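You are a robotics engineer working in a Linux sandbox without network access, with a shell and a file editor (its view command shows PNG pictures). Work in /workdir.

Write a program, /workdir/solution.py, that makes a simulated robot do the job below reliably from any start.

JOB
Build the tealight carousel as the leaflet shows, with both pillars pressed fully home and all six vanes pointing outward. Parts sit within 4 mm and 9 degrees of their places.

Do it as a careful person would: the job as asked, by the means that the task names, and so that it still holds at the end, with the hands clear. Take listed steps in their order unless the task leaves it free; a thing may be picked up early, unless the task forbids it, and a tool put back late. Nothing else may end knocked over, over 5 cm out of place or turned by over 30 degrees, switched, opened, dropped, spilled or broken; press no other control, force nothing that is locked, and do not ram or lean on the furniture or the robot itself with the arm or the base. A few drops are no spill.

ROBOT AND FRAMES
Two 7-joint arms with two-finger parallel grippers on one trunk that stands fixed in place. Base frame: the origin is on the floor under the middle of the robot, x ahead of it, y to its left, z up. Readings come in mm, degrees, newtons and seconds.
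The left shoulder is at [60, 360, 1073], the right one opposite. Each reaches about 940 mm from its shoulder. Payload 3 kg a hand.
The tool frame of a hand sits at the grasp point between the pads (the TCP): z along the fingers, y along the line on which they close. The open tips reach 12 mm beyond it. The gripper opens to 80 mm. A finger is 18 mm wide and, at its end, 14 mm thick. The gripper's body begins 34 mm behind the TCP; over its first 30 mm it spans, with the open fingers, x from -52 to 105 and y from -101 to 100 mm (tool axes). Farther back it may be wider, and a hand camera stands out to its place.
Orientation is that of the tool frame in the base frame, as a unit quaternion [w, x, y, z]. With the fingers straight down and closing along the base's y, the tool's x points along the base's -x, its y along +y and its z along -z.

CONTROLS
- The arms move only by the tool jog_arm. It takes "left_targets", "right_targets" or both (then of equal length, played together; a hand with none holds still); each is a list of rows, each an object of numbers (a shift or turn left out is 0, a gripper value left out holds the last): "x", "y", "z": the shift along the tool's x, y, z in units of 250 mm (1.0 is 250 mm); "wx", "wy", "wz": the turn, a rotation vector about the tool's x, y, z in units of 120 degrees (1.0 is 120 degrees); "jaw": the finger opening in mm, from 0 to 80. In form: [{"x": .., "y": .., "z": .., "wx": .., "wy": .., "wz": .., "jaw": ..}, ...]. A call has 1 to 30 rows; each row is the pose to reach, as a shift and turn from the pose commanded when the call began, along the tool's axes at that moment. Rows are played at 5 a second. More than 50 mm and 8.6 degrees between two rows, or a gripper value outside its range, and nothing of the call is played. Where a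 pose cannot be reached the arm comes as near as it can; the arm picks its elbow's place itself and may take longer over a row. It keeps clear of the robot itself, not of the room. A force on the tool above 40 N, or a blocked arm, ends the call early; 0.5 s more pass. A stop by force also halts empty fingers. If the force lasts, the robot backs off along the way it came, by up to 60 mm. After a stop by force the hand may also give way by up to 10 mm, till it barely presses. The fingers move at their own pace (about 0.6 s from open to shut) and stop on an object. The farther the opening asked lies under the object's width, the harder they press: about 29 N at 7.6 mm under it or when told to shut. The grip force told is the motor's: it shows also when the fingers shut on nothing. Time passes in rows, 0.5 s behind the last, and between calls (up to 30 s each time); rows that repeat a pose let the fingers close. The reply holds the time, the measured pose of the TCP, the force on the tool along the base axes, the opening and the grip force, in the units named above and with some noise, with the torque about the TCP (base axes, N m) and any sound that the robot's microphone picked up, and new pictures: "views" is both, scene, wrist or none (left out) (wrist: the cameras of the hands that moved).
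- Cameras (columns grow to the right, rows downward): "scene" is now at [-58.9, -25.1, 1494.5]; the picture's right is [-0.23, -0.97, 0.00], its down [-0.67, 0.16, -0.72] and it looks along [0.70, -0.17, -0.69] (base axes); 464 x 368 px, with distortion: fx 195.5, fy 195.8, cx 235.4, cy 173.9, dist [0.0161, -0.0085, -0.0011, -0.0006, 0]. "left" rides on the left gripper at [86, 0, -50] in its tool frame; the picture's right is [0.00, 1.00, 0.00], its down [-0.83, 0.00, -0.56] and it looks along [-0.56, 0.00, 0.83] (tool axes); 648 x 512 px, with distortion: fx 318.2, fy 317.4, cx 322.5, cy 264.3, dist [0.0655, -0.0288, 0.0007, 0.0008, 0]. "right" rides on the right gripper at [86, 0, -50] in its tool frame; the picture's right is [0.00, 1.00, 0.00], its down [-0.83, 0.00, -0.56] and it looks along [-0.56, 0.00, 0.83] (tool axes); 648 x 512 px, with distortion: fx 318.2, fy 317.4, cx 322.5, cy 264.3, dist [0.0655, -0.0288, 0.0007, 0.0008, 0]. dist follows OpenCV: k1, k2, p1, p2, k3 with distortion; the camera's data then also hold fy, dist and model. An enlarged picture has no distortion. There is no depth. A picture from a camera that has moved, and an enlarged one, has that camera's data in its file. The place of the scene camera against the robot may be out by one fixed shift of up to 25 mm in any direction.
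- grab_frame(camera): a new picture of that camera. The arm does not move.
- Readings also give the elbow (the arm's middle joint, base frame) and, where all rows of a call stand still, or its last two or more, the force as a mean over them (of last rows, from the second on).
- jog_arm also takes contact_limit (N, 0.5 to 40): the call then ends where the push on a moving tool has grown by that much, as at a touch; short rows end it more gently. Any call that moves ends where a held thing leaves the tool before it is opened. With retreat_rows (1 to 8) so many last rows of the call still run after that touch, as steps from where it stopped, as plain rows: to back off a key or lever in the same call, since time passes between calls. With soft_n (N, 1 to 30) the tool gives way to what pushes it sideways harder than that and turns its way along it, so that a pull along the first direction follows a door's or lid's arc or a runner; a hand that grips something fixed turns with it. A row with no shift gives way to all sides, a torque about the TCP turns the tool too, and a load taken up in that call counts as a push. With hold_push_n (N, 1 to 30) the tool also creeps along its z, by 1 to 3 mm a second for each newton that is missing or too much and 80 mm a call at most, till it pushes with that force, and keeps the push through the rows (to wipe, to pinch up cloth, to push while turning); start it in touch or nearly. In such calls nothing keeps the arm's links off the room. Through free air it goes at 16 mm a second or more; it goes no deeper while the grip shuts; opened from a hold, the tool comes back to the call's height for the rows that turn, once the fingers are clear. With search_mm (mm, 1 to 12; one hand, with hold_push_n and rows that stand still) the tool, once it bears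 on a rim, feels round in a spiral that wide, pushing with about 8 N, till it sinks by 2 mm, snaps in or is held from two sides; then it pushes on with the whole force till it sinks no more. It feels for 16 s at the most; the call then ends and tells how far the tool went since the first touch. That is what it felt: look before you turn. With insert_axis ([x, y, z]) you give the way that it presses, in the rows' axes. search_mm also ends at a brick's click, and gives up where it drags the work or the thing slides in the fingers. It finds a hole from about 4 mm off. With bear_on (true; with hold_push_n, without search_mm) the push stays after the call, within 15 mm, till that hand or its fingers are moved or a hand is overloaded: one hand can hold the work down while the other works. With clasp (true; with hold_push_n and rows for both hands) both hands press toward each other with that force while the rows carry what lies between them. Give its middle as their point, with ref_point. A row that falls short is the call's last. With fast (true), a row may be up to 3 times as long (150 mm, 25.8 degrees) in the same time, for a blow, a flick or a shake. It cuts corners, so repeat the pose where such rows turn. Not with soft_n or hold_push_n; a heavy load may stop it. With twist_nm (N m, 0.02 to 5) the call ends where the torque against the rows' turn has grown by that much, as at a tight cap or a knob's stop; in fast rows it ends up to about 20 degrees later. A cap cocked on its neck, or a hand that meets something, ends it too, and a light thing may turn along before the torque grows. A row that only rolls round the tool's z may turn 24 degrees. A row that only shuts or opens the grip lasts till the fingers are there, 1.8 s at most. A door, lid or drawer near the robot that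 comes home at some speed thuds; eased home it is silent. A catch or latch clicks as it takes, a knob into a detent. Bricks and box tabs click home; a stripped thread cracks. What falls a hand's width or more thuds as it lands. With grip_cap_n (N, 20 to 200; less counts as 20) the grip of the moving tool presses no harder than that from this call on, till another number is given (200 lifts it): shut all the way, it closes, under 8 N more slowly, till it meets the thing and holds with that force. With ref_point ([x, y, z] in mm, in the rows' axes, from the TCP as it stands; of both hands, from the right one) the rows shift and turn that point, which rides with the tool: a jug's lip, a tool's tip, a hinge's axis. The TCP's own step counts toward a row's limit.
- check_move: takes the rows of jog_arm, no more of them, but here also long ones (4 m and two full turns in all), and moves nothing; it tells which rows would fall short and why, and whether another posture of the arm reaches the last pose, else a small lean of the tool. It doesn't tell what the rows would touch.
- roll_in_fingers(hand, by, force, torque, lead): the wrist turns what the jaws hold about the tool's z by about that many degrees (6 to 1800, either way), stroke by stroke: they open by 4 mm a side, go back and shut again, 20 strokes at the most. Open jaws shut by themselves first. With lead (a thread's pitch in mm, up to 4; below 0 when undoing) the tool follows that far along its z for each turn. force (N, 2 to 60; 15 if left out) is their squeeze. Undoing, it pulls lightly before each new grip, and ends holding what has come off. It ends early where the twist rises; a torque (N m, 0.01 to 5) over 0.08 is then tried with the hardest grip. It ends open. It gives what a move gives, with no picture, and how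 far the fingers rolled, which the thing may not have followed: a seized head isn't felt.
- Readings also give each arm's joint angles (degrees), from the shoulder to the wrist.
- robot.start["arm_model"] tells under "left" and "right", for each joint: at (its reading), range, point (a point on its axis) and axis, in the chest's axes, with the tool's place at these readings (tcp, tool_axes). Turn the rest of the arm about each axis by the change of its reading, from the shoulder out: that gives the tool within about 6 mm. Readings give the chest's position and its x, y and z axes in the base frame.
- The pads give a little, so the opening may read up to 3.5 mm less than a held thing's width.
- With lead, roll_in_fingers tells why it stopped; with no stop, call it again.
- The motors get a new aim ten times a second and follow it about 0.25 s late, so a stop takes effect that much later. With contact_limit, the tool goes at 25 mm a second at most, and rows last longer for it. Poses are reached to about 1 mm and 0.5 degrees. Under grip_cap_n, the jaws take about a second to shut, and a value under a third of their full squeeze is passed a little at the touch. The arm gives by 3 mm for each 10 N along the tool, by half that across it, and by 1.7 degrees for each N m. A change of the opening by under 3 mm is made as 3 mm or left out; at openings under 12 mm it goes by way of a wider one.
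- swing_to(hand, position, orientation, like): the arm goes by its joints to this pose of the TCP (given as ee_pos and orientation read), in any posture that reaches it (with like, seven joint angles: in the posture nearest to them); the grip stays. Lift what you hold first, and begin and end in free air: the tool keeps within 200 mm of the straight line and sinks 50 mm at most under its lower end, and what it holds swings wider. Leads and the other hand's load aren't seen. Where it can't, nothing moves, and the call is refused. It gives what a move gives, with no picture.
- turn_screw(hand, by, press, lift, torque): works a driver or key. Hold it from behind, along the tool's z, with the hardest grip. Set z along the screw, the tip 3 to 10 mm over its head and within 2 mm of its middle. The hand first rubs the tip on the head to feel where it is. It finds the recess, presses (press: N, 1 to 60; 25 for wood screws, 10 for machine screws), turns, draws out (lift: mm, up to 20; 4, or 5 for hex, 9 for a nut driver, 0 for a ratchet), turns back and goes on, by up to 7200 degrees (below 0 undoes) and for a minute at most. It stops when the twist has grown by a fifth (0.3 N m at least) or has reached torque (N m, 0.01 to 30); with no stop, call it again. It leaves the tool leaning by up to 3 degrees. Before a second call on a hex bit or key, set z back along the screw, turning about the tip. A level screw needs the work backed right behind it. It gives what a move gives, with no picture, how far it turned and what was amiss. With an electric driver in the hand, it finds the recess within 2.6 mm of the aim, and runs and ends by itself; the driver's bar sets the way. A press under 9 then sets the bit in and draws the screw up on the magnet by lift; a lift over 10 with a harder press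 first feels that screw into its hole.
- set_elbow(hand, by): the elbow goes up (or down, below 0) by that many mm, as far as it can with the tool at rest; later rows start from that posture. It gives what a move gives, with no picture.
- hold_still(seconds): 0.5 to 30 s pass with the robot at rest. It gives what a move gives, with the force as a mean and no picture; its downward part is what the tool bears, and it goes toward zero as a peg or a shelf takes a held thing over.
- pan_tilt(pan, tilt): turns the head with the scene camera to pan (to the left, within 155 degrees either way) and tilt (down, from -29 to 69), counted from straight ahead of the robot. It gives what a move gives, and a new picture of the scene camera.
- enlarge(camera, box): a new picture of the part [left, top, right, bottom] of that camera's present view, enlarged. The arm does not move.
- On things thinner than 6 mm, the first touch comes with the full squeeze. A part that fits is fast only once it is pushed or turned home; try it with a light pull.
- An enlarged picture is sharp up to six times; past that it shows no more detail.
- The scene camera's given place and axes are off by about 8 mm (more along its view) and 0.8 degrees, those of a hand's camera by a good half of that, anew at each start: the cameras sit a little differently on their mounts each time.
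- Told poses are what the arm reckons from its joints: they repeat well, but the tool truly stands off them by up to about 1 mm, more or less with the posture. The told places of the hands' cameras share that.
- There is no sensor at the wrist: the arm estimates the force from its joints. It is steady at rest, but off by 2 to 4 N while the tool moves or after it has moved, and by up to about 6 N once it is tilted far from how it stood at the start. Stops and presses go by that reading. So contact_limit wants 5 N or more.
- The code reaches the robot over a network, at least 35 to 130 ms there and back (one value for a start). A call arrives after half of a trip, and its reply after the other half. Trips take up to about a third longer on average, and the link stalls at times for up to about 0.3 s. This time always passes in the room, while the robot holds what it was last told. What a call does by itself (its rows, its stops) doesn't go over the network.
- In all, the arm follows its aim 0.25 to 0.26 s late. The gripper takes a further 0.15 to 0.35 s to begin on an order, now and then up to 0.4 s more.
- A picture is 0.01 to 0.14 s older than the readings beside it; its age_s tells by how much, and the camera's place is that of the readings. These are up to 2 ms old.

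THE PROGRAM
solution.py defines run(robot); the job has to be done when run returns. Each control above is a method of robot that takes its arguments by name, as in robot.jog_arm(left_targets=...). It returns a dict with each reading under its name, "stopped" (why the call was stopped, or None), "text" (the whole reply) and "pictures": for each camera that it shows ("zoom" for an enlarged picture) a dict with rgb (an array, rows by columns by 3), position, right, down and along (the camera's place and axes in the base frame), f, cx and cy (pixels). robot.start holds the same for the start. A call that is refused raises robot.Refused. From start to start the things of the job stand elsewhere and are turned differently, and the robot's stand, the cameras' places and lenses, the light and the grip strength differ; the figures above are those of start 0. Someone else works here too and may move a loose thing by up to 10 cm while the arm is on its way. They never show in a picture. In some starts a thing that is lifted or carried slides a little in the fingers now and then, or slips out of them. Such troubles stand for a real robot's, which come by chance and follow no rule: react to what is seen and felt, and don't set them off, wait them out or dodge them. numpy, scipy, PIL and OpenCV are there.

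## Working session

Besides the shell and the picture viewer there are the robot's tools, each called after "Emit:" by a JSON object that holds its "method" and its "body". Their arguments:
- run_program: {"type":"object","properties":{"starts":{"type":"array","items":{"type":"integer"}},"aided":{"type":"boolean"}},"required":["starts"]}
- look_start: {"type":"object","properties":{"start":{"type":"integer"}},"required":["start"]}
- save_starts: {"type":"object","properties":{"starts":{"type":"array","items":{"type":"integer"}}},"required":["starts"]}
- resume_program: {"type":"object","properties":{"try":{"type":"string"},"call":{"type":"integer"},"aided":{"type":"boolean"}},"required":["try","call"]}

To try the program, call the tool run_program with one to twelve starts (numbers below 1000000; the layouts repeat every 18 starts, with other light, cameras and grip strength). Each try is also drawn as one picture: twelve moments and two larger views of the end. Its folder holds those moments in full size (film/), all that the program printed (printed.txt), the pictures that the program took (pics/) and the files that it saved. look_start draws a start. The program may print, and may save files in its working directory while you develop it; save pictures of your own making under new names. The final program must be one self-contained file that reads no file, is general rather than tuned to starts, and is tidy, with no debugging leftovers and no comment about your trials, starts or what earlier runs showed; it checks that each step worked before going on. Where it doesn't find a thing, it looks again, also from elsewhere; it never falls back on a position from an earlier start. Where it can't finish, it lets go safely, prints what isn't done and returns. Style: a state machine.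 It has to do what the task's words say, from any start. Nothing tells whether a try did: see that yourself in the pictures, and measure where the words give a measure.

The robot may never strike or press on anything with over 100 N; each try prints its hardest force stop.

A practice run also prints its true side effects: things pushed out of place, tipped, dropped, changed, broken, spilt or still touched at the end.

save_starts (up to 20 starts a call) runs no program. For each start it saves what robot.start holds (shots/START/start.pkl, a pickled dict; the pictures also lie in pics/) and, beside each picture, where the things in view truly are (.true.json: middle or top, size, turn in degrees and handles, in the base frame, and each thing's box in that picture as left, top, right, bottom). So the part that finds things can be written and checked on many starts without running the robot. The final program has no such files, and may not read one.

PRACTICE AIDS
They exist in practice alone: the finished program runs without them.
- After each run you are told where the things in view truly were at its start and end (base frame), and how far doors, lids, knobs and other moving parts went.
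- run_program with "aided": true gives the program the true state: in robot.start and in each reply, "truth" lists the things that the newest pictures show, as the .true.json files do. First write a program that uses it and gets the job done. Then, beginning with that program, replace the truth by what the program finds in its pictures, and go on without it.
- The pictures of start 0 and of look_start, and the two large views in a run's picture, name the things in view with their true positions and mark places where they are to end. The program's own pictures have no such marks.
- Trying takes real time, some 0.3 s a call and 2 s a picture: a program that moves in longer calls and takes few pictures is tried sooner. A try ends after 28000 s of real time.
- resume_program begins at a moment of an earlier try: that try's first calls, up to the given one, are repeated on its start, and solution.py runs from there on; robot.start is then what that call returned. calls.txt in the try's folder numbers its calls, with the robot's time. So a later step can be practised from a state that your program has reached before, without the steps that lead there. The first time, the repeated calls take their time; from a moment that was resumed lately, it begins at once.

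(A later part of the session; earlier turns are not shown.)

```bash
cd /workdir && cat src/e_arm.py src/f_cell.py
```

```text
# ---------------------------------------------------------------------------------------------------------------------
# Kinematics
# ---------------------------------------------------------------------------------------------------------------------

JOINT_MARGIN = 6.0


def tube(start, end, radius):
    pose = shift(start) @ inverse(levelled(end - start))
    return lathe([(radius, 0), (radius, length(end - start))], corners=12, pose=pose)


class Arm:
    """One arm. A posture is an array of its seven joint angles."""

    def __init__(self, model, chest):
        self.axes, self.points = unit(np.array(model["axis"]) @ chest[:3, :3].T), carry(chest, model["point"])
        self.zero, self.tool = np.array(model["at"]), chest @ frame(*model["tool_axes"], model["tcp"])
        low, high = np.array(model["range"]).T
        self.low, self.high = low + JOINT_MARGIN, high - JOINT_MARGIN
        self.twists = np.zeros((7, 4, 4))
        self.twists[:, :3, :3] = np.cross(np.eye(3), self.axes[:, None])
        self.twists[:, :3, 3] = np.cross(self.points, self.axes)
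        shoulder, _, upper, elbow, wrist = self.points[:5]
        inward, bend = self.axes[5] * -np.sign(shoulder[1]), self.axes[3]
        back = self.axes[4] * np.sign(self.axes[4] @ (elbow - wrist))
        self.shapes = {
            2: Shape("upper arm", [tube(shoulder, upper, 75), tube(elbow - 115 * bend, elbow + 115 * bend, 65)]),
            4: Shape("forearm", [tube(wrist + 400 * back, wrist + 170 * back, 66),
                                 tube(wrist + 75 * inward + 240 * back, wrist + 75 * inward, 52),
                                 tube(wrist - 58 * inward, wrist + 135 * inward, 58)]),
            5: Shape("wrist", [tube(wrist, self.points[6] - 107 * self.tool[:3, 2], 58)])}
        self.easy = np.array([0, 20, 0, 90, 0, 70, (low[6] + high[6]) / 2])
        self.spread = np.array([120, 120, 50, 120, 110, 110, 220.0])
        samples = self.easy + RANDOM.uniform(-1, 1, (60000, 7)) * (70, 60, 50, 75, 150, 105, 160)
        samples = samples[(samples > self.low).all(1) & (samples < self.high).all(1)]
        tools = self.forward(samples)
        useful = (tools[:, 0, 3] > 350) & (np.abs(tools[:, 2, 3] - 930) < 280) & (tools[:, 2, 2] < 0.7)
        self.samples = samples[useful]
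        self.index = cKDTree(self.features(tools[useful], self.strain(self.samples)))

    @staticmethod
    def features(tools, strain):
        return np.column_stack([origin(tools) / 250, tools[:, :3, 0], tools[:, :3, 2], 0.5 * np.sqrt(strain)])

    def strain(self, postures):
        """How awkward each posture is: about 0.3 for an easy one, and 1 more next to a joint's limit."""
        room = np.minimum(postures - self.low, self.high - postures)
        return (np.square((postures - self.easy) / self.spread) + np.exp(-room / 8)).sum(-1)

    def links(self, postures):
        """How each link has moved from where the model tells it."""
        a = np.radians(postures - self.zero)[..., None, None]
        moves = HERE + np.sin(a) * self.twists + (1 - np.cos(a)) * (self.twists @ self.twists)
        for i in range(1, 7):
            moves[..., i, :, :] = moves[..., i - 1, :, :] @ moves[..., i, :, :]
        return moves

    def forward(self, postures):
        return self.links(postures)[..., 6, :, :] @ self.tool

    def joints(self, moves):
        return (moves[..., :3, :3] @ self.points[..., None])[..., 0] + origin(moves)

    def solids(self, postures):
        moves = self.links(postures)
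        return joined([shape.solids.at(moves[..., link, :, :]) for link, shape in self.shapes.items()])

    def bodies(self, posture):
        moves = self.links(posture)
        return [Body(shape, moves[link]) for link, shape in self.shapes.items()]

    def may_reach(self, tools):
        """False for tool poses that are surely too far away."""
        local = np.einsum("ki,kij->kj", self.points[0] - origin(tools), tools[:, :3, :3])
        return np.hypot(length(local[:, :2]) - 88, local[:, 2] + 210) < 724

    def solve(self, tools, postures=None, rounds=16):
        """Postures for the tool poses and whether they reach them: easy ones, or those next to the postures given."""
        ease = postures is None
        if ease:
            postures = self.samples[self.index.query(self.features(tools, np.zeros(len(tools))), eps=0.3)[1]]
        weights = np.array([1, 1, 1, 5, 5, 5.0])
        for i in range(rounds):
            moves = self.links(postures)
            now = moves[:, 6] @ self.tool
            error = step_between(now, tools) * weights
            axes = (moves[..., :3, :3] @ self.axes[..., None])[..., 0]
            levers = np.radians(np.cross(axes, origin(now)[:, None] - self.joints(moves)))
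            slopes = np.concatenate([levers, axes], axis=-1) * weights
            relief = np.zeros_like(postures)
            if ease and i < rounds - 4:
                push = np.exp((postures - self.high) / 8) - np.exp((self.low - postures) / 8)
                relief = np.clip(-1500 * (postures - self.easy) / self.spread ** 2 - 40 * push, -12, 12)
            wanted = error * (150 / np.maximum(length(error), 150))[:, None] - (relief[:, None] @ slopes)[:, 0]
            damped = slopes.swapaxes(1, 2) @ slopes + 0.1 * np.eye(6)
            step = relief + (slopes @ np.linalg.solve(damped, wanted[..., None]))[..., 0]
            postures = np.clip(postures + step * (25 / np.maximum(np.abs(step).max(1), 25))[:, None], self.low, self.high)
        return postures, length(step_between(self.forward(postures), tools) * weights) < 1.0
# ---------------------------------------------------------------------------------------------------------------------
# The robot at its bench: readings, moves and pictures
# ---------------------------------------------------------------------------------------------------------------------

CAMERA_PLACE = np.array([86.0, 0, -50])
DOWNWARD = frame(-X, Y, -Z)
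TRAVEL_GAP = 14.0


class Mishap(Exception):
    """A step didn't work out. The state machine takes stock and tries anew."""


class NoWay(Mishap):
    """A move couldn't be begun."""


def camera_turn(picture):
    return frame(picture["right"], picture["down"], picture["along"])


class Hand:
    """A gripper with its arm and its camera."""

    def __init__(self, name, start):
        self.name = name
        self.arm = Arm(start["arm_model"][name], frame(*start["chest axes"], start["chest position"]))
        self.side = np.sign(self.arm.points[0, 1])
        self.lens = {key: value for key, value in start["pictures"][name].items() if key != "rgb"}
        self.frame_size = np.array(start["pictures"][name]["rgb"].shape[1::-1])
        self.mount = inverse(self.arm.tool) @ camera_turn(self.lens)
        self.mount[:3, 3] = CAMERA_PLACE
        self.mount_error, self.cast = HERE, np.zeros(2)
        self.load, self.grip_width = None, 0.0
        self.read(start)

    def read(self, reply):
        w, x, y, z = reply[f"{self.name}_orientation"]
        self.tool = frame(*Rotation.from_quat([x, y, z, w]).as_matrix().T, reply[f"{self.name}_ee_pos"])
        self.posture, self.force = np.array(reply[f"{self.name}_joint angles"]), np.array(reply[f"{self.name}_ft_force"])
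        self.opening = reply[f"{self.name}_width"]
        if self.load:
            self.load.pose = self.tool @ inverse(self.grip)

    def take(self, load):
        """Notes that the hand holds the load where that now is."""
        self.load, self.grip_width, load.grip = load, self.opening, inverse(load.pose) @ self.tool

    def drop(self):
        self.load.grip = self.load = None

    @property
    def grip(self):
        return self.load.grip

    @property
    def camera(self):
        return self.tool @ self.mount @ self.mount_error

    def bodies(self, camera=True):
        return [Body(hand_shape(round(self.opening), camera), self.tool)] + self.arm.bodies(self.posture)

    def solids(self, postures, openings=None):
        """The arm, the hand and, unless openings are given, the present load, in each posture."""
        tools = self.arm.forward(postures)
        groups = [hand_solids(tools, self.opening if openings is None else openings), self.arm.solids(postures)]
        if self.load and openings is None:
            groups.append(self.load.shape.solids.at(tools @ inverse(self.grip)))
        return joined(groups)

    def window(self, points):
        """The box of the camera's picture that holds the points."""
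        local = carry(inverse(self.camera), points)
        plane = np.clip(local[:, :2] / np.maximum(local[:, 2:], 10), -1.1, 1.1)
        plane *= 1 + np.polyval([self.lens["dist"][1], self.lens["dist"][0], 0], np.square(plane).sum(1))[:, None]
        pixels = np.clip(plane * self.lens["f"] + (self.lens["cx"], self.lens["cy"]), 0, self.frame_size)
        size = self.frame_size * np.clip(((np.ptp(pixels, axis=0) + 16) / self.frame_size).max(), 1 / 6, 1)
        low = np.clip((pixels.min(0) + pixels.max(0) - size) / 2, 0, self.frame_size - size)
        return np.concatenate([low, low + size]).astype(int).tolist()


def effort(a, b):
    return length((a - b) * (2, 2, 1.5, 1.5, 0.8, 0.8, 0.5))


def legs(arm, start, end):
    """The stops on a swing between two postures, so that the tool doesn't stray or sink far within any leg."""
    points = origin(arm.forward(np.linspace(start, end, 20)))
    straying = length(points - np.linspace(points[0], points[-1], 20)).max()
    if straying < 150 and points[:, 2].min() > points[[0, -1], 2].min() - 35:
        return [end] if effort(start, end) > 0.3 else []
    return legs(arm, start, (start + end) / 2) + legs(arm, (start + end) / 2, end)


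def way_stations(arm, ends, count):
    """Postures that may lie on a way between the two ends: drawn back from either, or high up between them."""
    near, between = np.repeat(ends, count, 0), ends[0] + RANDOM.uniform(0, 1, (count, 1)) * (ends[1] - ends[0])
    rises = np.tile(np.linspace(40, 280, count), 2)[:, None]
    retreats = (shift(rises * RANDOM.uniform((-0.4, -0.2, 1), (0, 0.2, 1), (2 * count, 3))
                      - np.outer(RANDOM.choice([0, 0, 70], 2 * count), X)) @ arm.forward(near)
                @ shift(np.outer(RANDOM.choice([0, 0, 60], 2 * count), -Z)))
    high = arm.forward(between)
    high[:, :3, 3] = origin(high) * Y + RANDOM.uniform((480, -150, 950), (700, 150, 1200), (count, 3))
    postures, reached = arm.solve(np.concatenate([retreats, high]), np.concatenate([near, between]))
    return postures[reached]


class Cell:
    """The robot, and what it knows of the things around it."""

    def __init__(self, robot):
        self.robot = robot
        self.left, self.right = self.hands = Hand("left", robot.start), Hand("right", robot.start)
        self.fixtures, self.parts, self.top, self.settled = [], [], None, False

    def other(self, hand):
        return self.left if hand is self.right else self.right

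    def scene(self, *but):
        return [body for body in self.fixtures + self.parts if body not in but]

    def at_rest(self, *but):
        """What stands or lies on the bench."""
        return self.scene(self.left.load, self.right.load, *but)

    def stands_in_hole(self, part):
        bearers = [body.solids for body in self.at_rest(part) if body.shape in (RACKS, BASE, HUB)]
        return clearances(part.shape.solids.at(part.pose[None]), joined(bearers)).min() < -3

    def gap(self, hand):
        """How far the hand and its load are from the things at rest and from the other hand."""
        movers = joined([body.solids for body in hand.bodies()[:1] + [hand.load] if body]).at(HERE[None])
        other = self.other(hand)
        return clearances(movers, joined([body.solids for body in self.at_rest()] + [other.solids(other.posture)])).min()

    def call(self, control, **arguments):
        try:
            reply = getattr(self.robot, control)(**arguments)
        except self.robot.Refused as refusal:
            raise NoWay(f"{control} was refused: {refusal}") from None
        self.settled = control == "hold_still"
        for hand in self.hands:
            hand.read(reply)
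        for hand in self.hands:
            if hand.load and hand.opening < 0.6 < hand.grip_width - 0.4:
                self.parts.remove(hand.load)
                hand.drop()
                raise Mishap(f"the {hand.name} hand has lost its load")
        return reply

    def settle(self):
        if not self.settled:
            self.call("hold_still", seconds=0.5)

    def set_jaws(self, hand, opening):
        for _ in range(2):
            self.call("jog_arm", **{f"{hand.name}_targets": [{"jaw": float(opening)}] * 4})
            if hand.opening > opening - 1.5 and (opening == 0 or hand.opening < opening + 3.5):
                break

    def slide(self, hand, goal, stride=20.0, **guards):
        """Moves the tool straight to the goal, by the stride in each row. Returns why it stopped short, if it did."""
        step = step_between(hand.tool, goal)
        count = min(int(max(length(step[:3]) / stride, length(step[3:]) / 7)) + 1, 29)
        return self.jog(hand, nudged(hand.tool, np.outer([*range(1, count + 1), count], step / count)), **guards)

    def jog(self, hand, tools, **guards):
        rows = step_between(HERE, inverse(hand.tool) @ tools) / np.repeat([250, 120], 3)
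        rows = [dict(zip(("x", "y", "z", "wx", "wy", "wz"), row)) for row in rows.tolist()]
        return self.call("jog_arm", **{f"{hand.name}_targets": rows}, **guards)["stopped"]

    def slide_freely(self, hand, goal, stride=20.0, **guards):
        stopped = self.slide(hand, goal, stride, **guards)
        if stopped or length(origin(goal) - origin(hand.tool)) > 6:
            raise Mishap(f"the {hand.name} hand was held up: {stopped}")

    def clear_posture(self, hand, tool):
        """A posture with the tool at this pose, or above it where that is too near to things; None if there is none."""
        postures, usable = hand.arm.solve(shift(np.outer((0, 50, 100, 160, 220), Z)) @ tool)
        for body in self.at_rest():
            usable &= clearances(hand.solids(postures), body.solids, 25.0).min(1) >= 25
        return postures[usable.argmax()] if usable.any() else None

    def park(self, hand):
        posture = self.clear_posture(hand, shift((610 if hand.load else 540, hand.side * 440, 1060)) @ DOWNWARD)
        if posture is not None:
            self.swing(hand, self.way(hand, posture))

    def travel(self, hand, posture, *further):
        """Brings the arm into the posture. The other one, if empty, makes room for that and for the further postures."""
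        other = self.other(hand)
        gap = clearances(hand.solids(np.array([posture, *further])), other.solids(other.posture), 30.0).min()
        if gap < 25 and not other.load:
            self.park(other)
        elif gap < 0:
            raise NoWay(f"the {other.name} hand is in the way")
        try:
            stops = self.way(hand, posture)
        except NoWay:
            if other.load:
                raise
            self.park(other)
            stops = self.way(hand, posture)
        self.swing(hand, stops)

    def try_travel(self, hand, posture):
        try:
            self.travel(hand, posture)
        except NoWay:
            return False
        return True

    def swing(self, hand, stops):
        """Takes the arm through the postures. Where the robot won't swing, the tool is jogged along the same line."""
        for stop in stops:
            tool = hand.arm.forward(stop)
            orientation = np.roll(Rotation.from_matrix(tool[:3, :3]).as_quat(), 1)
            for share in (0.25, 0.4, 0.6, 1):
                try:
                    stopped = self.call("swing_to", hand=hand.name, position=origin(tool).tolist(),
                                        orientation=orientation.tolist(), like=stop.tolist())["stopped"]
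                    break
                except NoWay:
                    end = hand.posture + share * (stop - hand.posture)
                    count = min(int(effort(hand.posture, end) / 3) + 2, 30)
                    stopped = self.jog(hand, hand.arm.forward(np.linspace(hand.posture, end, count + 1)[1:]))
                if stopped:
                    break
            if stopped or length(origin(tool) - origin(hand.tool)) > 5:
                raise Mishap(f"the {hand.name} arm was held up: {stopped}")

    def way(self, hand, goal):
        """The postures of a short way to the goal that keeps the travel gap, or what gap its ends have."""
        arm, other = hand.arm, self.other(hand)
        others = joined([body.solids for body in self.at_rest()] + [other.solids(other.posture)])
        ends = np.array([arm.solve(hand.tool[None], hand.posture[None])[0][0], goal])
        needed = clearances(hand.solids(ends), others, TRAVEL_GAP).min(0) - 1.5
        front = min(carry(self.fixtures[1].pose, BENCH.corners)[:, 0].min() + 30 if hand.load else 0,
                    origin(arm.forward(ends))[:, 0].min() - 5)

        def clear(postures):
            over_bench = origin(arm.forward(postures))[:, 0] > front
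            return over_bench & (clearances(hand.solids(postures), others, TRAVEL_GAP) >= needed).all(1)

        def passable(a, b):
            return clear(np.linspace(a, b, int(effort(a, b) / 2.5) + 3)).all()

        if passable(*ends):
            return legs(arm, *ends)
        for count in (8, 12, 20, 30):
            stops = way_stations(arm, ends, count)
            stops = np.concatenate([ends, stops[clear(stops)]])
            i, j = np.triu_indices(len(stops), 1)
            for share in (0.5, 0.2, 0.8):
                hopeful = clear(stops[i] + share * (stops[j] - stops[i]))
                i, j = i[hopeful], j[hopeful]
            costs = np.zeros((len(stops), len(stops)))
            costs[i, j] = costs[j, i] = effort(stops[i], stops[j]) + 12
            for _ in range(60):
                onward = csgraph.dijkstra(costs, indices=1, return_predecessors=True)[1]
                path = [0]
                while onward[path[-1]] >= 0:
                    path.append(onward[path[-1]])
                blocked = [(i, j) for i, j in itertools.pairwise(path) if not passable(stops[i], stops[j])]
                if not blocked:
                    break
                for i, j in blocked:
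                    costs[i, j] = costs[j, i] = 0
            if len(path) > 1 and not blocked:
                return [leg for i, j in itertools.pairwise(path) for leg in legs(arm, stops[i], stops[j])]
        raise NoWay(f"no free way for the {hand.name} arm")

    def look(self, hand, points=None):
        """A picture from the hand's camera, enlarged to these points if any are given."""
        self.settle()
        box_ = [0, 0, *hand.frame_size.tolist()] if points is None else hand.window(points)
        picture = self.robot.enlarge(camera=hand.name, box=box_)["pictures"]["zoom"]
        # The picture's axes tell the tool's orientation more finely than the readings do.
        hand.tool[:3, :3] = camera_turn(picture)[:3, :3] @ hand.mount[:3, :3].T
        if hand.load:
            hand.load.pose = hand.tool @ inverse(hand.grip)
        return View(picture, hand.camera, hand.name, hand.cast, hand.bodies(False)[:1] + self.other(hand).bodies())
```

```bash
cd /workdir && cat src/g_planner.py
```

```text
# ---------------------------------------------------------------------------------------------------------------------
# Planning: grasps, and the way of a part from where it lies to its seat
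# ---------------------------------------------------------------------------------------------------------------------

PLAY, BACK_OFF, LIFT = 12.0, 55.0, 40.0
STOP_COST, SWAP_COST, BLOCKED = 2.5, 3.5, 100.0


class Grasps:
    """The ways to hold a shape: tool poses in its frame, each of which stands for its copies turned by the spins."""

    def __init__(self, shape, spins, *fans):
        poses, widths, costs = (np.concatenate(column) for column in zip(*fans))
        hands = hand_solids(poses, widths + 2)
        beyond_pads = [1, 2, *range(4, len(hands.halves))]
        hands = Solids(hands.poses[:, beyond_pads], hands.halves[beyond_pads], hands.roundings[beyond_pads])
        fits = clearances(hands, shape.solids).min(1) > 2
        self.shape, self.spins = shape, spins
        self.poses, self.widths, self.costs = poses[fits], widths[fits], costs[fits]

    def every(self, spins):
        return (spins @ self.poses[:, None]).reshape(-1, 4, 4)

    def beside(self, grip, width, spins):
        """The cost of each grasp in each spin for a second hand, while the first holds the shape by the grip."""
        tools = self.every(spins)
        costs = np.full(len(tools), np.inf)
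        apart = angle(tools[:, :3, 2], grip[:3, 2])
        keep = apart > 65
        hands = hand_solids(tools[keep], np.repeat(self.widths, len(spins))[keep] + PLAY)
        gaps = clearances(hands, hand_solids(grip, width + PLAY), 20.0)
        costs[keep] = crowding(gaps - 4, 0) + np.square((apart[keep] - 115) / 60)
        return costs.reshape(len(self.poses), -1)

    def swaps(self):
        spins = self.spins[::max(1, len(self.spins) // 8)]
        return np.array([self.beside(grip, width, spins).min(1) for grip, width in zip(self.poses, self.widths)])

    def on_table(self, grips, widths, rest):
        """The cost of each grip while the shape lies in this rest on an empty table."""
        tools = rest @ grips
        table = Solids(shift([(0, 0, -50.0)]), np.array([[999, 999, 50.0]]), np.zeros(1))
        lean = angle(tools[:, :3, 2], -Z)
        return np.where(lean < 50, crowding(clearances(hand_solids(tools, widths + PLAY), table), 1.5) + lean / 90, np.inf)


def fan(point, closing, ahead, width, pitches, cost=0.0, depth=3.5):
    """Grasps with the pads' point at this depth on the given point, pitched about the line on which they close."""
    upright = frame(np.cross(closing, ahead), closing, ahead, point)
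    poses = (upright @ about(Y, np.array(pitches, float)) @ shift(-depth * Z))[:, None] @ about(Z, np.array([0, 180.0]))
    poses = poses.reshape(-1, 4, 4)
    return poses, np.full(len(poses), float(width)), np.full(len(poses), cost)


def round_fan(height, width, pitches, cost=0.0, depth=3.5):
    return fan(height * Z, Y, -Z, width, pitches, cost, depth)


def stem_fan(x, up, pitches, cost):
    return fan((x, 0, 6.4 + up), Y, -up * Z, 6.5, pitches, cost, 6.5)


ALL_ROUND = about(Z, np.arange(0, 360, 15.0))
GRASPS = {grasps.shape: grasps for grasps in (
    Grasps(TEALIGHT, ALL_ROUND,
           round_fan(12, 38, (0, 10, 20, 30), 0.2, 8), round_fan(13.5, 38, (20, 30, 40), 0.5, 8),
           round_fan(8.5, 38, range(0, 46, 15), 0, 6), round_fan(6, 38, range(75, 181, 15), 0.3, 7)),
    Grasps(TURNTABLE, ALL_ROUND,
           round_fan(192, 5.6, range(0, 91, 15)), round_fan(150, 5.6, range(45, 121, 25), 0.3),
           round_fan(100, 14, range(45, 121, 25), 0.3)),
    Grasps(TREE, ALL_ROUND,
           round_fan(34, 21, range(0, 91, 10), 0, 7), round_fan(18.5, 26.8, range(30, 121, 15), 0.1, 6)),
    Grasps(PILLAR, ALL_ROUND,
           round_fan(124, 19, range(0, 91, 15)), round_fan(95, 16, range(45, 121, 25), 0.4),
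           round_fan(45, 16, range(60, 121, 30), 0.6)),
    Grasps(BEAM, np.concatenate([about(Z, np.array([0, 180.0])) @ flip for flip in (HERE, shift(BEAM_TOP * Z) @ about(X, 180.0))]),
           fan((37, 0, 7.5), Y, -Z, 21.6, range(-20, 21, 10), 0, 7.5), fan((30, 0, 7.5), Y, -Z, 21.6, (-10, 0, 10), 0.1, 7.5),
           fan((45, 0, 7.5), Y, -Z, 21.6, (-10, 0, 10), 0.2, 7.5), fan((37, 2, 5), Z, -Y, 10, (-20, 0, 20), 0.3, 6),
           fan((-37, 2, 5), Z, -Y, 10, (-20, 0, 20), 0.3, 6)),
    Grasps(FINIAL, ALL_ROUND, round_fan(9.5, 18, range(0, 46, 10), 0, 6), round_fan(8.5, 18, range(55, 136, 20), 0.2, 7.5)),
    Grasps(HUB, ALL_ROUND, round_fan(26, 16, range(0, 41, 10), 0, 5), round_fan(9, 58, range(0, 181, 20), 0.5, 6)),
    Grasps(VANE, HERE[None],
           *(stem_fan(x, 1, range(-45, 46, 15), cost) for x, cost in ((5, 0.1), (12, 0), (19, 0.3))),
           stem_fan(14, -1, (-30, -15, 0, 15, 30), 0.2),
           *(fan((18, 0.5 * side, 6.4), Z, -side * Y, 12.8, range(-45, 46, 15), 0.1, 7.5) for side in (1, -1)),
           *(fan(carry(BLADE, (x, 0, 0))[0], BLADE[:3, 2], -X, 1.8, pitches, 0.5)
             for x, pitches in ((72, range(-90, 91, 15)), (56, (-90, -75, -60, 60, 75, 90))))))}


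def crowding(gaps, least):
    """A cost for small gaps; a gap under the least one blocks the way."""
    lack = np.maximum(least - gaps, 0).sum(-1)
    return np.maximum(np.exp(-np.maximum(gaps, least) / 2.5) - 0.04, 0).sum(-1) + 2 * lack + BLOCKED * (lack > 0)


Pick = namedtuple("Pick", "cost hand part approach grip width opening posture")
NO_PICK = Pick(np.inf, *[None] * 7)
Move = namedtuple("Move", "cost pose posture")
Swap = namedtuple("Swap", "cost grip width giver taker")


def backed(tools, by=BACK_OFF):
    return tools @ shift(np.multiply.outer(by, -Z))


def about_pads(rotvecs):
    return shift(7 * Z) @ turn(rotvecs) @ shift(-7 * Z)


def raised(poses, by=LIFT):
    return shift(np.multiply.outer(by, Z)) @ poses


class Planner:
    def __init__(self, cell):
        self.cell, self.failures, self.last_costs = cell, [], {}

    def worth_a_try(self, hand, tools):
        palm = carry(tools, list(itertools.product((-20, 20), (-101, 101), (-34, -200))))
        return hand.arm.may_reach(tools) & (palm[..., 2].min(1) > self.cell.top - 20)

    def reach(self, hand, tools, widths, but=(), lift=LIFT):
        """The cost of working at each tool pose, with its ways in and out, and the arm's postures there."""
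        postures, usable = np.zeros((len(tools), 7)), self.worth_a_try(hand, tools)
        if usable.any():
            postures[usable], usable[usable.copy()] = hand.arm.solve(tools[usable])
        costs = np.where(usable, 0.6 * hand.arm.strain(postures), np.inf)
        bodies = self.cell.at_rest(*but)
        others = joined([body.solids for body in bodies])
        least = np.concatenate([[-2.5 if body.may_be_brushed else 1.0] * len(body.shape.lumps) for body in bodies])
        gaps = np.full((len(tools), len(least)), 99.0)
        ways = [tools, backed(tools, 18), backed(tools, BACK_OFF), raised(tools, lift / 2), raised(tools, lift)]
        for i, way in enumerate(ways):
            k = np.flatnonzero(np.isfinite(costs))
            if len(k):
                movers = hand_solids(way[k], widths[k] + PLAY)
                if i % 2 == 0:
                    moved, reached = hand.arm.solve(way[k], postures[k], 6 if i else 0)
                    costs[k[~reached]] = np.inf
                    movers = joined([movers, hand.arm.solids(moved)])
                gaps[k] = np.minimum(gaps[k], clearances(movers, others, 12.0) - (0, 0, 3, 0, 1)[i])
                costs[(gaps < least - 15).any(1)] = np.inf
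        return costs + crowding(gaps, least), postures

    def seat_costs(self, hand, goals, grips, widths, lift):
        """For each grip and goal pose of the part, the cost of setting it there and the arm's posture."""
        tools = (goals @ grips[:, None]).reshape(-1, 4, 4)
        costs, postures = self.reach(hand, tools, np.repeat(widths, len(goals)), lift=lift)
        costs += np.where(widths < 3, 6, 0).repeat(len(goals)) + angle(tools[:, :3, 2], -Z) / 90
        return costs.reshape(len(grips), -1), postures.reshape(len(grips), -1, 7)

    def outlook(self, shape, goal, lift):
        """For each hand and grasp, the cost of the rest of the way to the goal; and the same for each rest on the table."""
        grasps, cell = GRASPS[shape], self.cell
        direct = {hand: self.seat_costs(hand, goal @ grasps.spins, grasps.poses, grasps.widths, lift)[0].min(1)
                  for hand in cell.hands}
        rests = self.rests(shape)
        tables = np.array([grasps.on_table(grasps.every(grasps.spins), np.repeat(grasps.widths, len(grasps.spins)), rest)
                           .reshape(len(grasps.poses), -1).min(1) for rest in rests]).reshape(len(rests), len(grasps.poses))
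        held = dict(direct)
        for _ in range(4):
            lying = (tables + grasps.costs + np.minimum(*held.values())).min(1, initial=np.inf)
            for hand in cell.hands:
                held[hand] = np.min([direct[hand], STOP_COST + (tables + lying[:, None]).min(0, initial=np.inf),
                                     SWAP_COST + (grasps.swaps + grasps.costs + held[cell.other(hand)]).min(1)], 0)
        return held, lying

    @staticmethod
    def rests(shape):
        """The poses in which the shape can be put down without rolling off or toppling."""
        return [] if shape is TURNTABLE else shape.usual

    def pick(self, hand, part, onward):
        """The best way for the hand to pick the part up, given the cost of the onward way with each grasp.

        In a tight spot the grasp is varied by a spin about the part's axis, a pitch and a lesser depth, and the hand
        may come with a roll and a twist against it, for the part turns into line as the fingers shut.
        """
        grasps = GRASPS[part.shape]
        plain, racked = grasps.every(grasps.spins), self.cell.stands_in_hole(part)
        is_round = grasps.spins is ALL_ROUND
        limits = np.array([8 * is_round, 7, 3, 14 if racked else 22, 0 if racked or is_round else 35])

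        def rated(index, variations, count):
            spin, pitch, less, roll, twist = variations.T
            grips = backed(about(Z, spin) @ plain[index] @ about_pads(np.outer(pitch, Y)), np.abs(less))
            approaches = grips @ about_pads(np.outer(roll, X) + np.outer(twist, Z))
            tools, kind = part.pose @ approaches, index // len(grasps.spins)
            costs = (grasps.costs + onward)[kind] + np.square(variations / (99, 30, 2.2, 8 if racked else 14, 20)).sum(1)
            costs += angle(tools[:, :3, 2], -Z) / 90
            for failed in self.failures:
                costs += 3 * np.exp(-np.square(step_between(failed, tools) / 25).sum(1))
            k = np.flatnonzero((costs < BLOCKED) & self.worth_a_try(hand, tools))
            k = k[np.argsort(costs[k] + RANDOM.exponential(1.0, len(k)))[:count]]
            openings = grasps.widths[kind] + (np.abs(roll) + np.abs(twist)) / 2.5
            reaching, postures = self.reach(hand, tools[k], openings[k], [part])
            return [(Pick(costs[i] + cost, hand, part, approaches[i], grips[i], grasps.widths[kind[i]], openings[i], posture),
                     index[i], variations[i]) for i, cost, posture in zip(k, reaching, postures) if cost < np.inf]

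        picks = rated(np.arange(len(plain)), np.zeros((len(plain), 5)), 500)
        if min((pick.cost for pick, _, _ in picks), default=np.inf) > onward.min() + 1.5:
            picks += rated(RANDOM.integers(len(plain), size=8000), RANDOM.uniform(-1, 1, (8000, 5)) * limits, 900)
            for size in (0.5, 0.35, 0.25, 0.15) if picks else ():
                picks = sorted(picks, key=lambda entry: entry[0].cost)[:30]
                index, variations = (np.repeat([entry[i] for entry in picks], 10, 0) for i in (1, 2))
                picks += rated(index, np.clip(variations + RANDOM.normal(size=variations.shape) * size * limits,
                                              -limits, limits), 300)
        return min((pick for pick, _, _ in picks), key=lambda pick: pick.cost, default=NO_PICK)

    def best_pick(self, part, held):
        best = NO_PICK
        for hand in sorted(held, key=lambda hand: held[hand].min()):
            if held[hand].min() + 1 < best.cost:
                best = min(best, self.pick(hand, part, held[hand]), key=lambda pick: pick.cost)
        return best

    def next_pick(self, parts, goals, held):
        """The pick of that part which it would be worst to leave till the others have gone to their goals."""
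        cell, later = self.cell, {}
        for part in parts if len(parts) > 1 else ():
            key = (part, *origin(part.pose).round(-1))
            if key not in self.last_costs:
                now, cell.parts = cell.parts, [body for body in cell.parts if body is part or body not in parts]
                cell.parts += [Body(part.shape, goal) for goal in goals]
                self.last_costs[key] = min(self.best_pick(part, held).cost, BLOCKED)
                cell.parts = now
            later[part] = self.last_costs[key]
        picks = []
        for part in sorted(parts, key=lambda part: -later.get(part, 0)):
            picks.append((self.best_pick(part, held), later.get(part, 0)))
            if picks[-1][0].cost < min(picks[-1][1] + 1, BLOCKED):
                break
        return min(picks, key=lambda entry: (entry[0].cost >= BLOCKED, entry[0].cost - entry[1]))[0]

    def seating(self, hand, goals, penalties, lift):
        """The best of the goal poses for the hand's load."""
        costs, postures = self.seat_costs(hand, goals, hand.grip[None], np.array([hand.opening]), lift)
        best = (costs[0] + penalties).argmin()
        return Move(costs[0, best] + penalties[best], goals[best], postures[0, best])

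    def stop(self, hand, lying, count=1500):
        """The best place to put the hand's load down on the table, within both arms' reach."""
        cell, shape = self.cell, hand.load.shape
        rests = self.rests(shape)
        if not rests:
            return Move(np.inf, None, None)
        which = RANDOM.integers(len(rests), size=count)
        spots = RANDOM.uniform((-205, -320, 0), (0, 110, 0), (count, 3)) + origin(cell.fixtures[0].pose)
        poses = shift(spots) @ about(Z, RANDOM.uniform(0, 360, count)) @ np.array(rests)[which]
        others = joined([body.solids for body in cell.at_rest() if body.shape is not BENCH])
        gaps = clearances(shape.solids.at(poses), others, 90.0)
        tall = carry(others.poses, np.zeros(3))[:, 0, 2] > cell.top + 45
        costs = STOP_COST + lying[which] + np.exp(-gaps / np.where(tall, 40, 15)).sum(1)
        costs += np.maximum(length(spots - cell.right.arm.points[0]) - 760, 0) / 25
        k = np.argsort(np.where(gaps.min(1) > 8, costs, np.inf))[:min(400, (gaps.min(1) > 8).sum())]
        tools = poses[k] @ hand.grip
        reaching, postures = self.reach(hand, tools, np.full(len(k), hand.opening))
        costs = costs[k] + reaching + angle(tools[:, :3, 2], -Z) / 90
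        return Move(costs.min(), poses[k[costs.argmin()]], postures[costs.argmin()])

    def swap(self, giver, held, count=2500):
        """The best way to pass the giver's load to the other hand."""
        cell, grasps = self.cell, GRASPS[giver.load.shape]
        taker = cell.other(giver)
        costs = (grasps.beside(giver.grip, giver.opening, grasps.spins) + (grasps.costs + held[taker])[:, None]).ravel()
        grips, widths = grasps.every(grasps.spins), np.repeat(grasps.widths, len(grasps.spins))
        tools = Rotation.random(4 * count, RANDOM).as_matrix()
        tools = tools[(tools[:, 2, 2] < 0.3) & (tools[:, 1, 2] * giver.side < 0)][:count]
        spots = RANDOM.uniform((-185, -110, 130), (-70, 90, 290), (len(tools), 3)) + origin(cell.fixtures[0].pose)
        tools, turns = shift(spots), tools
        tools[:, :3, :3] = turns
        postures, reached = giver.arm.solve(tools)
        strains = giver.arm.strain(postures) + (spots[:, 2] - cell.top) / 300
        k = np.flatnonzero(reached & (strains < 2.2))
        others = joined([body.solids for body in cell.at_rest()])
        k = k[clearances(giver.solids(postures[k]), others, 25.0).min(1) >= 25]
        tools, postures, strains = tools[k], postures[k], strains[k]
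        best = Swap(np.inf, *[None] * 4)
        for i in np.argsort(costs)[:12]:
            if SWAP_COST + costs[i] < best.cost:
                goals = tools @ inverse(giver.grip) @ grips[i]
                taking, reached = taker.arm.solve(goals)
                reached &= goals[:, 1, 2] * taker.side < 0
                totals = np.where(reached, 0.6 * (strains + taker.arm.strain(taking)), np.inf)
                k = np.argsort(totals)[:40]
                waiting, reached = taker.arm.solve(backed(goals[k]), taking[k])
                leaving, left = giver.arm.solve(backed(tools[k]), postures[k])
                movers = joined([taker.solids(at, widths[i] + PLAY) for at in (taking[k], waiting)]
                                + [giver.solids(leaving, giver.opening + PLAY)])
                gaps = np.min([clearances(movers, others, 25.0).min(1),
                               clearances(taker.arm.solids(taking[k]), giver.solids(postures[k]), 25.0).min(1),
                               clearances(giver.arm.solids(postures[k]), taker.solids(taking[k]), 25.0).min(1)], 0)
                totals = np.where(reached & left & (gaps >= 25), SWAP_COST + costs[i] + totals[k], np.inf)
                j = totals.argmin()
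                best = min(best, Swap(totals[j], grips[i], widths[i], postures[k[j]], waiting[j]), key=lambda s: s.cost)
        return best

    def spin(self, part, height, width, degrees):
        """The best way to take the part by its axis, from above at this height, and to turn it by the degrees."""
        grips, picks = ALL_ROUND @ shift(height * Z) @ DOWNWARD, []
        others = joined([body.solids for body in self.cell.at_rest(part)])
        for hand in self.cell.hands:
            costs, postures = self.reach(hand, part.pose @ grips, np.full(len(grips), width), [part])
            turned = postures
            for so_far in np.linspace(0, degrees, 9)[1:]:
                turned, reached = hand.arm.solve(part.pose @ about(Z, so_far) @ grips, turned)
                gaps = clearances(hand.solids(turned, width + PLAY), others).min(1)
                costs += np.where(reached & (gaps > 0.5), hand.arm.strain(turned) / 8, np.inf)
            best = costs.argmin()
            picks.append(Pick(costs[best], hand, part, grips[best], grips[best], width, width, postures[best]))
        return min(picks, key=lambda pick: pick.cost)

    def poke(self, part, point):
        """The best way to set one tip of the shut fingers on this point of the part, from above."""
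        grips, picks = shift(point) @ ALL_ROUND @ DOWNWARD @ shift((0, -4.5, -PAD_TIP)), []
        for hand in self.cell.hands:
            costs, postures = self.reach(hand, part.pose @ grips, np.full(len(grips), -PLAY), [part])
            best = costs.argmin()
            picks.append(Pick(costs[best], hand, part, grips[best], grips[best], 0, 0, postures[best]))
        return min(picks, key=lambda pick: pick.cost)

    def vantage(self, hand, points, subject, keep_clear, distance=190.0, count=4000):
        """Postures from which the hand's camera sees the points from low down, crosswise to the other hand's camera.

        The subject doesn't count as hiding them. The other arm must be free to take the postures to keep clear.
        """
        cell, other, centre = self.cell, self.cell.other(hand), points.mean(0)
        distances = distance * RANDOM.uniform(1, 2.3, count)
        sights = about(Z, RANDOM.uniform(-150, 150, count)) @ about(Y, RANDOM.uniform(12, 80, count))
        rolls = RANDOM.uniform(-40, 40, count) + RANDOM.choice([0, 0, 180], count)
        cameras = (shift(centre) @ sights @ frame(Y, Z, X) @ shift(np.outer(-distances, Z)) @ about(Z, rolls)
                   @ about(X, RANDOM.uniform(-18, 0, count)))
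        tools = cameras @ inverse(hand.mount)
        tools = tools[hand.arm.may_reach(tools) & ((tools[:, 1, 3] - centre[1]) * hand.side > 50)]
        postures, reached = hand.arm.solve(tools)
        postures = np.concatenate([hand.posture[None], postures[reached]])
        hands = [other.solids(posture) for posture in (other.posture, *keep_clear)]
        others = joined([body.solids for body in cell.at_rest()] + hands)
        usable = clearances(hand.solids(postures), others, 30.0).min(1) >= 30
        usable[0] = clearances(hand.solids(postures[:1]), joined(hands), 30.0).min() >= 25
        postures, stays = postures[usable], np.flatnonzero(usable) == 0
        cameras = hand.arm.forward(postures) @ hand.mount
        eyes = origin(cameras)
        costs = length(eyes - centre) / 250 + 0.3 * hand.arm.strain(postures) - 0.3 * stays
        costs += 1.5 * np.square(unit(eyes - centre) @ np.array([unit((origin(other.camera) - centre) * (1, 1, 0)), Z]).T).sum(1)
        screens = [body.solids for body in cell.at_rest(subject)] + [other.solids(other.posture, other.opening)]
        for point in points:
            local = carry(inverse(cameras), point)[:, 0]
            away = local[:, :2] / np.maximum(local[:, 2:], 1)
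            outside = (np.abs(away[:, 0]) > 0.85) | (away[:, 1] < -0.7) | (away[:, 1] > 0.35)
            rays = shift(point) @ inverse(levelled(eyes - point)) @ shift(6 * Z)
            ray = Solids(shift([(0, 0, distance / 2)]), np.array([[0.5, 0.5, distance / 2]]), np.zeros(1))
            hidden = clearances(ray.at(rays), joined(screens), 1.0).min(1) < 0
            costs += np.where(outside, 6, 4 * hidden) / len(points)
        return postures[np.argsort(costs)[:3]]
```

```bash
cd /workdir && cat src/h_stock.py
```

```text
# ---------------------------------------------------------------------------------------------------------------------
# The leaflet: which part goes where, in its order
# ---------------------------------------------------------------------------------------------------------------------

RING_DEPTH, PIN_DEPTH, TRUNK_DEPTH, SPINDLE_DEPTH = 4.5, 20.7, 6.0, 15.7
PIN_HEIGHT = PILLAR.corners[:, 2].max() - PILLAR_HEIGHT
KIT = {BASE: 1, BEAM: 1, PILLAR: 2, TURNTABLE: 1, HUB: 1, TEALIGHT: 4, FINIAL: 2, TREE: 2, VANE: 6}


class Seat:
    """The place of a part on the part in the parent seat. The depth is how far the two slide into each other."""

    def __init__(self, shape, parent=None, place=HERE, depth=0.0):
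        self.shape, self.parent, self.place, self.depth = shape, parent, place, depth
        self.guides, self.gates, self.children = [parent], [depth], []
        self.part, self.pressed = None, False
        if parent:
            parent.children.append(self)

    @property
    def done(self):
        return self.part is not None and (self.pressed or self.shape is not PILLAR)

    def fill(self, part):
        if self.part:
            self.part.seat = None
        self.part, self.pressed = part, self.pressed and part is self.part
        if part:
            part.seat = self

    def pose(self, height=0.0):
        """The pose of its part at that height over home."""
        return self.parent.part.pose @ self.place @ shift(height * Z)

    def sights(self):
        """The points that have to be in view while the part goes in."""
        return carry(self.pose(self.depth), [(0, 0, 2), (0, 0, 25)])

    def misfit(self, pose):
        """How far aside, how high and how askew a part at this pose is."""
        spins = GRASPS[self.shape].spins
        steps = step_between(self.pose() @ spins, pose)
        step = steps[length(steps[:, 3:]).argmin()]
        return length(step[:2]), step[2], length(step[3:5] if spins is ALL_ROUND else step[3:])

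    def holds(self, part):
        aside, height, askew = self.misfit(part.pose)
        return aside < 2.5 and askew < 7 and -3 < height < (self.depth if self.shape is PILLAR else 2.5)


class BeamSeat(Seat):
    """The beam first passes the spindle's tip, wherever that leans, and then the pins of the pillars."""

    def __init__(self, base, turntable, pillars):
        place = shift((BASE_TOP + PILLAR_HEIGHT) * Z)
        super().__init__(BEAM, base, place, SPINDLE_TOP - PIN_DEPTH - PILLAR_HEIGHT)
        self.guides, self.gates = [turntable, *pillars], [self.depth, PIN_HEIGHT]

    def pose(self, height=0.0):
        turntable, *pillars = (seat.part for seat in self.guides)
        pins = np.array([carry(pillar.pose, (PILLAR_HEIGHT + PIN_HEIGHT) * Z)[0] for pillar in pillars])
        along = unit((pins[1] - pins[0]) * (1, 1, 0))
        pose = frame(along, np.cross(Z, along), Z, pins.mean(0) + (height - PIN_HEIGHT) * Z)
        if height > self.depth - 15:
            pose[:2, 3] = carry(turntable.pose, SPINDLE_TOP * Z)[0, :2]
        return pose

    def sights(self):
        pins = carry(self.pose(), [(x, 0, z) for x in (-PILLAR_X, 0, PILLAR_X) for z in (4, PIN_HEIGHT + 2)])
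        return np.vstack([pins, super().sights()])


def leaflet():
    base = Seat(BASE)
    tealights = [Seat(TEALIGHT, base, shift((*ring, BASE_TOP + RING_HEIGHT - RING_DEPTH)), RING_DEPTH) for ring in RINGS]
    turntable = Seat(TURNTABLE, base, shift((BASE_TOP - PIN_DEPTH) * Z) @ about(Z, 90.0), PIN_DEPTH)
    trees = [Seat(TREE, turntable, shift((x, 0, DISC_TOP - TRUNK_DEPTH)), TRUNK_DEPTH) for x in (-TREE_X, TREE_X)]
    pillars = [Seat(PILLAR, base, shift((x, 0, BASE_TOP)), -PILLAR.corners[:, 2].min()) for x in (-PILLAR_X, PILLAR_X)]
    beam = BeamSeat(base, turntable, pillars)
    finials = [Seat(FINIAL, pillar, shift((PILLAR_HEIGHT + BEAM_TOP) * Z), PIN_HEIGHT - BEAM_TOP) for pillar in pillars]
    hub = Seat(HUB, turntable, shift((SPINDLE_TOP - SPINDLE_DEPTH) * Z) @ about(Z, 90.0), SPINDLE_DEPTH)
    vanes = [Seat(VANE, hub, VANE_SEATS[k], -VANE.corners[:, 2].min()) for k in (0, 3, 1, 4, 2, 5)]
    return [base, *tealights, turntable, *trees, *pillars, beam, *finials, hub, *vanes]


# ---------------------------------------------------------------------------------------------------------------------
# Taking stock: where everything is
# ---------------------------------------------------------------------------------------------------------------------

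USUAL_TOP = 740.0
IN_REACH = np.array([(530, -660), (980, 200.0)])
SURE, SEEN = 0.8, 0.58

# How far a thing may be from where it is thought to be.
FIXED, RESTING, IN_FINGERS = (0.01,) * 6, (3, 3, 0.8, 2, 2, 6), (1.5, 0.4, 1.5, 0.7, 6, 0.7)
BUILT_IN = {BASE: (1.5, 1.5, 0.4, 0.1, 0.1, 1), TURNTABLE: (1, 1, 0.5, 1, 1, 5), PILLAR: (1, 1, 0.5, 0.4, 0.4, 0.01),
            HUB: (1.5, 1.5, 0.8, 2, 2, 5)}

# Hand, place of the tool, its turn and its lean: first counted from the robot, then from the racks.
FIRST_LOOKS = [("left", (640, 180, 1050), 0, 0), ("right", (630, -160, 1050), 0, 0),
               ("right", (630, -380, 1050), 0, 0), ("left", (640, 0, 1050), 0, 0)]
CLOSER_LOOKS = [("left", (5, 155, 310), 180, 15), ("left", (-35, 125, 310), -90, 0), ("right", (-15, -435, 300), 0, 0),
                ("right", (-35, -355, 310), -88, 0), ("right", (-25, -205, 310), 88, 0)]


class Stock:
    """Keeps the cell's knowledge of the bench in step with the pictures."""

    def __init__(self, cell, seats):
        self.cell, self.seats, self.surveys = cell, seats, 0

    def survey(self):
        """Looks over the whole bench, from other places each time, and accounts for all parts."""
        cell = self.cell
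        views = self.overlook(FIRST_LOOKS, np.zeros(3))
        calibrated = bool(cell.fixtures)
        if not calibrated:
            for hand in cell.hands:
                self.learn_camera(hand, [view for view in views if view.hand == hand.name])
            self.find_bench(views)
        views += self.overlook(CLOSER_LOOKS, origin(cell.fixtures[0].pose))
        self.surveys += 1
        self.confirm(views)
        self.assign(views)
        for shape in KIT:
            while self.is_missing(shape) and self.find(shape, views):
                if not calibrated and shape in (BASE, PILLAR, HUB):
                    self.calibrate(views)
        if not calibrated:
            self.calibrate(views)
        self.assign(views)

    def overlook(self, looks, anchor):
        cell, views = self.cell, []
        for name, place, yaw, lean in looks:
            hand = getattr(cell, name)
            jitter = RANDOM.uniform(-1, 1, 6) * (30, 30, 0, 0, 0, 25) * min(self.surveys, 1)
            tool = nudged(shift(anchor + place) @ about(Y, -lean) @ about(Z, yaw) @ DOWNWARD, jitter)
            posture = cell.clear_posture(hand, tool)
            if posture is not None and cell.try_travel(hand, posture):
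                view = cell.look(hand)
                view.blockers += [Body(holder.load.shape, holder.load.pose) for holder in cell.hands if holder.load]
                view.pads = Body(OPEN_PADS, hand.tool)
                views.append(view)
        return views

    @staticmethod
    def learn_camera(hand, views):
        """Finds the camera's colour cast from the mat, and roughly its true place from the hand's own pads."""
        spots = np.column_stack([RANDOM.uniform((570, -500), (900, 50), (3000, 2)), np.full(3000, USUAL_TOP)])
        pixels = [view.project(spots)[0] for view in views]
        tones = [sample(view.rgb, at[None])[0, view.shows(at)] for view, at in zip(views, pixels)]
        hand.cast = np.median(chroma(np.concatenate(tones)), axis=0)
        told, tries = [view.pose for view in views], []
        for offset in shift(list(itertools.product((-6, 0, 6), repeat=3))):
            for view, pose in zip(views, told):
                view.pose, view.cast = pose @ offset, hand.cast
            support, errors = fit({view.pads: FIXED for view in views}, views, [], (4.0, 2.0, 1.0), mounts=True)
            tries.append((sum(support.values()), offset @ errors[hand.name]))
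        error = max(tries, key=lambda tried: tried[0])[1]
        hand.mount_error = hand.mount_error @ error
        for view, pose in zip(views, told):
            view.pose = pose @ error

    def find_bench(self, views):
        found = search(RACKS, views, [], IN_REACH, USUAL_TOP)
        if found.score < SURE - 0.2:
            self.surveys += 1
            raise Mishap("the racks are not in sight")
        self.cell.fixtures = [Body(shape, found.pose) for shape in (RACKS, BENCH, SURROUNDINGS)]
        self.calibrate(views)

    def calibrate(self, views):
        """Fits the cameras' places on the hands together with all that has been found."""
        cell, racks = self.cell, self.cell.fixtures[0]
        evidence = [Evidence(view, RACKS, cell.parts) for view in views]
        racks.pose = max((on_edges(RACKS, racks.pose @ shift(x * X), views, evidence, cell.parts, (3, 3, 2, 0.1, 0.1, 1))
                          for x in (-8, 0, 8)), key=lambda find: find.score).pose
        loose = {body: (5, 5, 4, 0.1, 0.1, 3) if body.shape in (RACKS, BASE) else (4, 4, 3, 2, 2, 5)
                 for body in [racks] + cell.parts} | {view.pads: FIXED for view in views}
        errors = fit(loose, views, cell.scene(), (6.0, 3.0, 2.0, 1.2), mounts=True)[1]
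        for hand in cell.hands:
            hand.mount_error = hand.mount_error @ errors[hand.name]
        for view in views:
            view.pose = view.pose @ errors[view.hand]
        cell.top = np.percentile([carry(body.pose, body.shape.corners)[:, 2].min() for body in [racks] + cell.parts], 35)
        for body in cell.fixtures:
            body.pose = shift((*origin(racks.pose)[:2], cell.top))

    def find(self, shape, views):
        """Adds the likeliest further part of this shape, if the views leave little doubt of it."""
        cell = self.cell
        area = origin(cell.fixtures[0].pose)[:2] + np.array([(-260, -620), (185, 200)])
        found = search(shape, views, cell.at_rest(), area, cell.top)
        if found.score > SURE:
            cell.parts.append(Body(shape, found.pose))
        return found.score > SURE

    def confirm(self, views):
        """Fits the parts where they were last seen, and forgets those that are no longer there."""
        cell = self.cell
        built = [seat.part for seat in self.seats if seat.part]
        for part in built + [part for part in cell.parts if part not in built and part.grip is None]:
            if part.shape is BASE and not self.is_there(part, views):
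                part.move_to(search(BASE, views, cell.at_rest(*built), IN_REACH, cell.top).pose)
            if part.seat and part.shape in (BASE, TURNTABLE, HUB):
                self.align(part, views)
            if not self.is_there(part, views):
                cell.parts.remove(part)

    def is_there(self, part, views):
        """Whether the views show the part's outline. If so, it is fitted to that."""
        before = part.pose
        seen = fit({part: BUILT_IN.get(part.shape, RESTING) if part.seat else RESTING}, views, self.cell.at_rest(),
                   (4.0, 2.0, 1.0))[0][part] > SEEN
        if not seen:
            part.move_to(before)
        return seen

    def align(self, part, views):
        """Finds how a round part is turned: by what is built on it, or else by its holes."""
        riders = [rider for rider in part.riders if rider.shape in (TEALIGHT, TREE, VANE)]
        if riders:
            evidence = [Evidence(view, riders[0].shape, self.cell.at_rest(*riders)) for view in views]
            yaws = np.arange(-180, 180.0)
            poses = part.pose @ about(Z, yaws)
            scores = np.mean([rating(rider.shape, poses @ inverse(part.pose) @ rider.pose, evidence, 4.0)
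                              for rider in riders], 0)
            part.move_to(poses[(scores - 0.03 * (yaws != 0) - np.abs(yaws) / 1800).argmax()])
        else:
            part.move_to(spun(part.shape, part.pose, views))

    def assign(self, views):
        """Tells from the parts' poses which seats are filled, and looks in the open ones for parts that are missing."""
        cell = self.cell
        for seat in self.seats:
            parts = [part for part in cell.at_rest() if part.shape is seat.shape]
            if seat.parent:
                ready = all(guide.part for guide in seat.guides)
                parts = [part for part in parts if ready and seat.holds(part)]
                if ready and not parts and self.is_missing(seat.shape):
                    part = Body(seat.shape, seat.pose())
                    parts = [part] if self.is_there(part, views) and seat.holds(part) else []
                    cell.parts += parts
            seat.fill(parts[0] if parts else None)

    def is_missing(self, shape):
        return sum(part.shape is shape for part in self.cell.parts) < KIT[shape]

    def measure(self, loose, hands, points, reaches=(3.0, 1.2, 0.6)):
        """Fits the loose parts to close-ups of the points, as the first of the hands reckons. Returns their support."""
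        cell = self.cell
        views = [cell.look(hand, points) for hand in hands]
        drift = {hand.name: 1.2 for hand in hands[1:]} | {hands[0].name: 0.05}
        for part in loose:
            if not part.seat:
                catch_up(part, loose[part], views, cell.scene(), drift)
        support = fit(loose, views, cell.scene(), reaches, drift)[0]
        for hand in cell.hands:
            if hand.load in loose:
                hand.take(hand.load)
        return support
```

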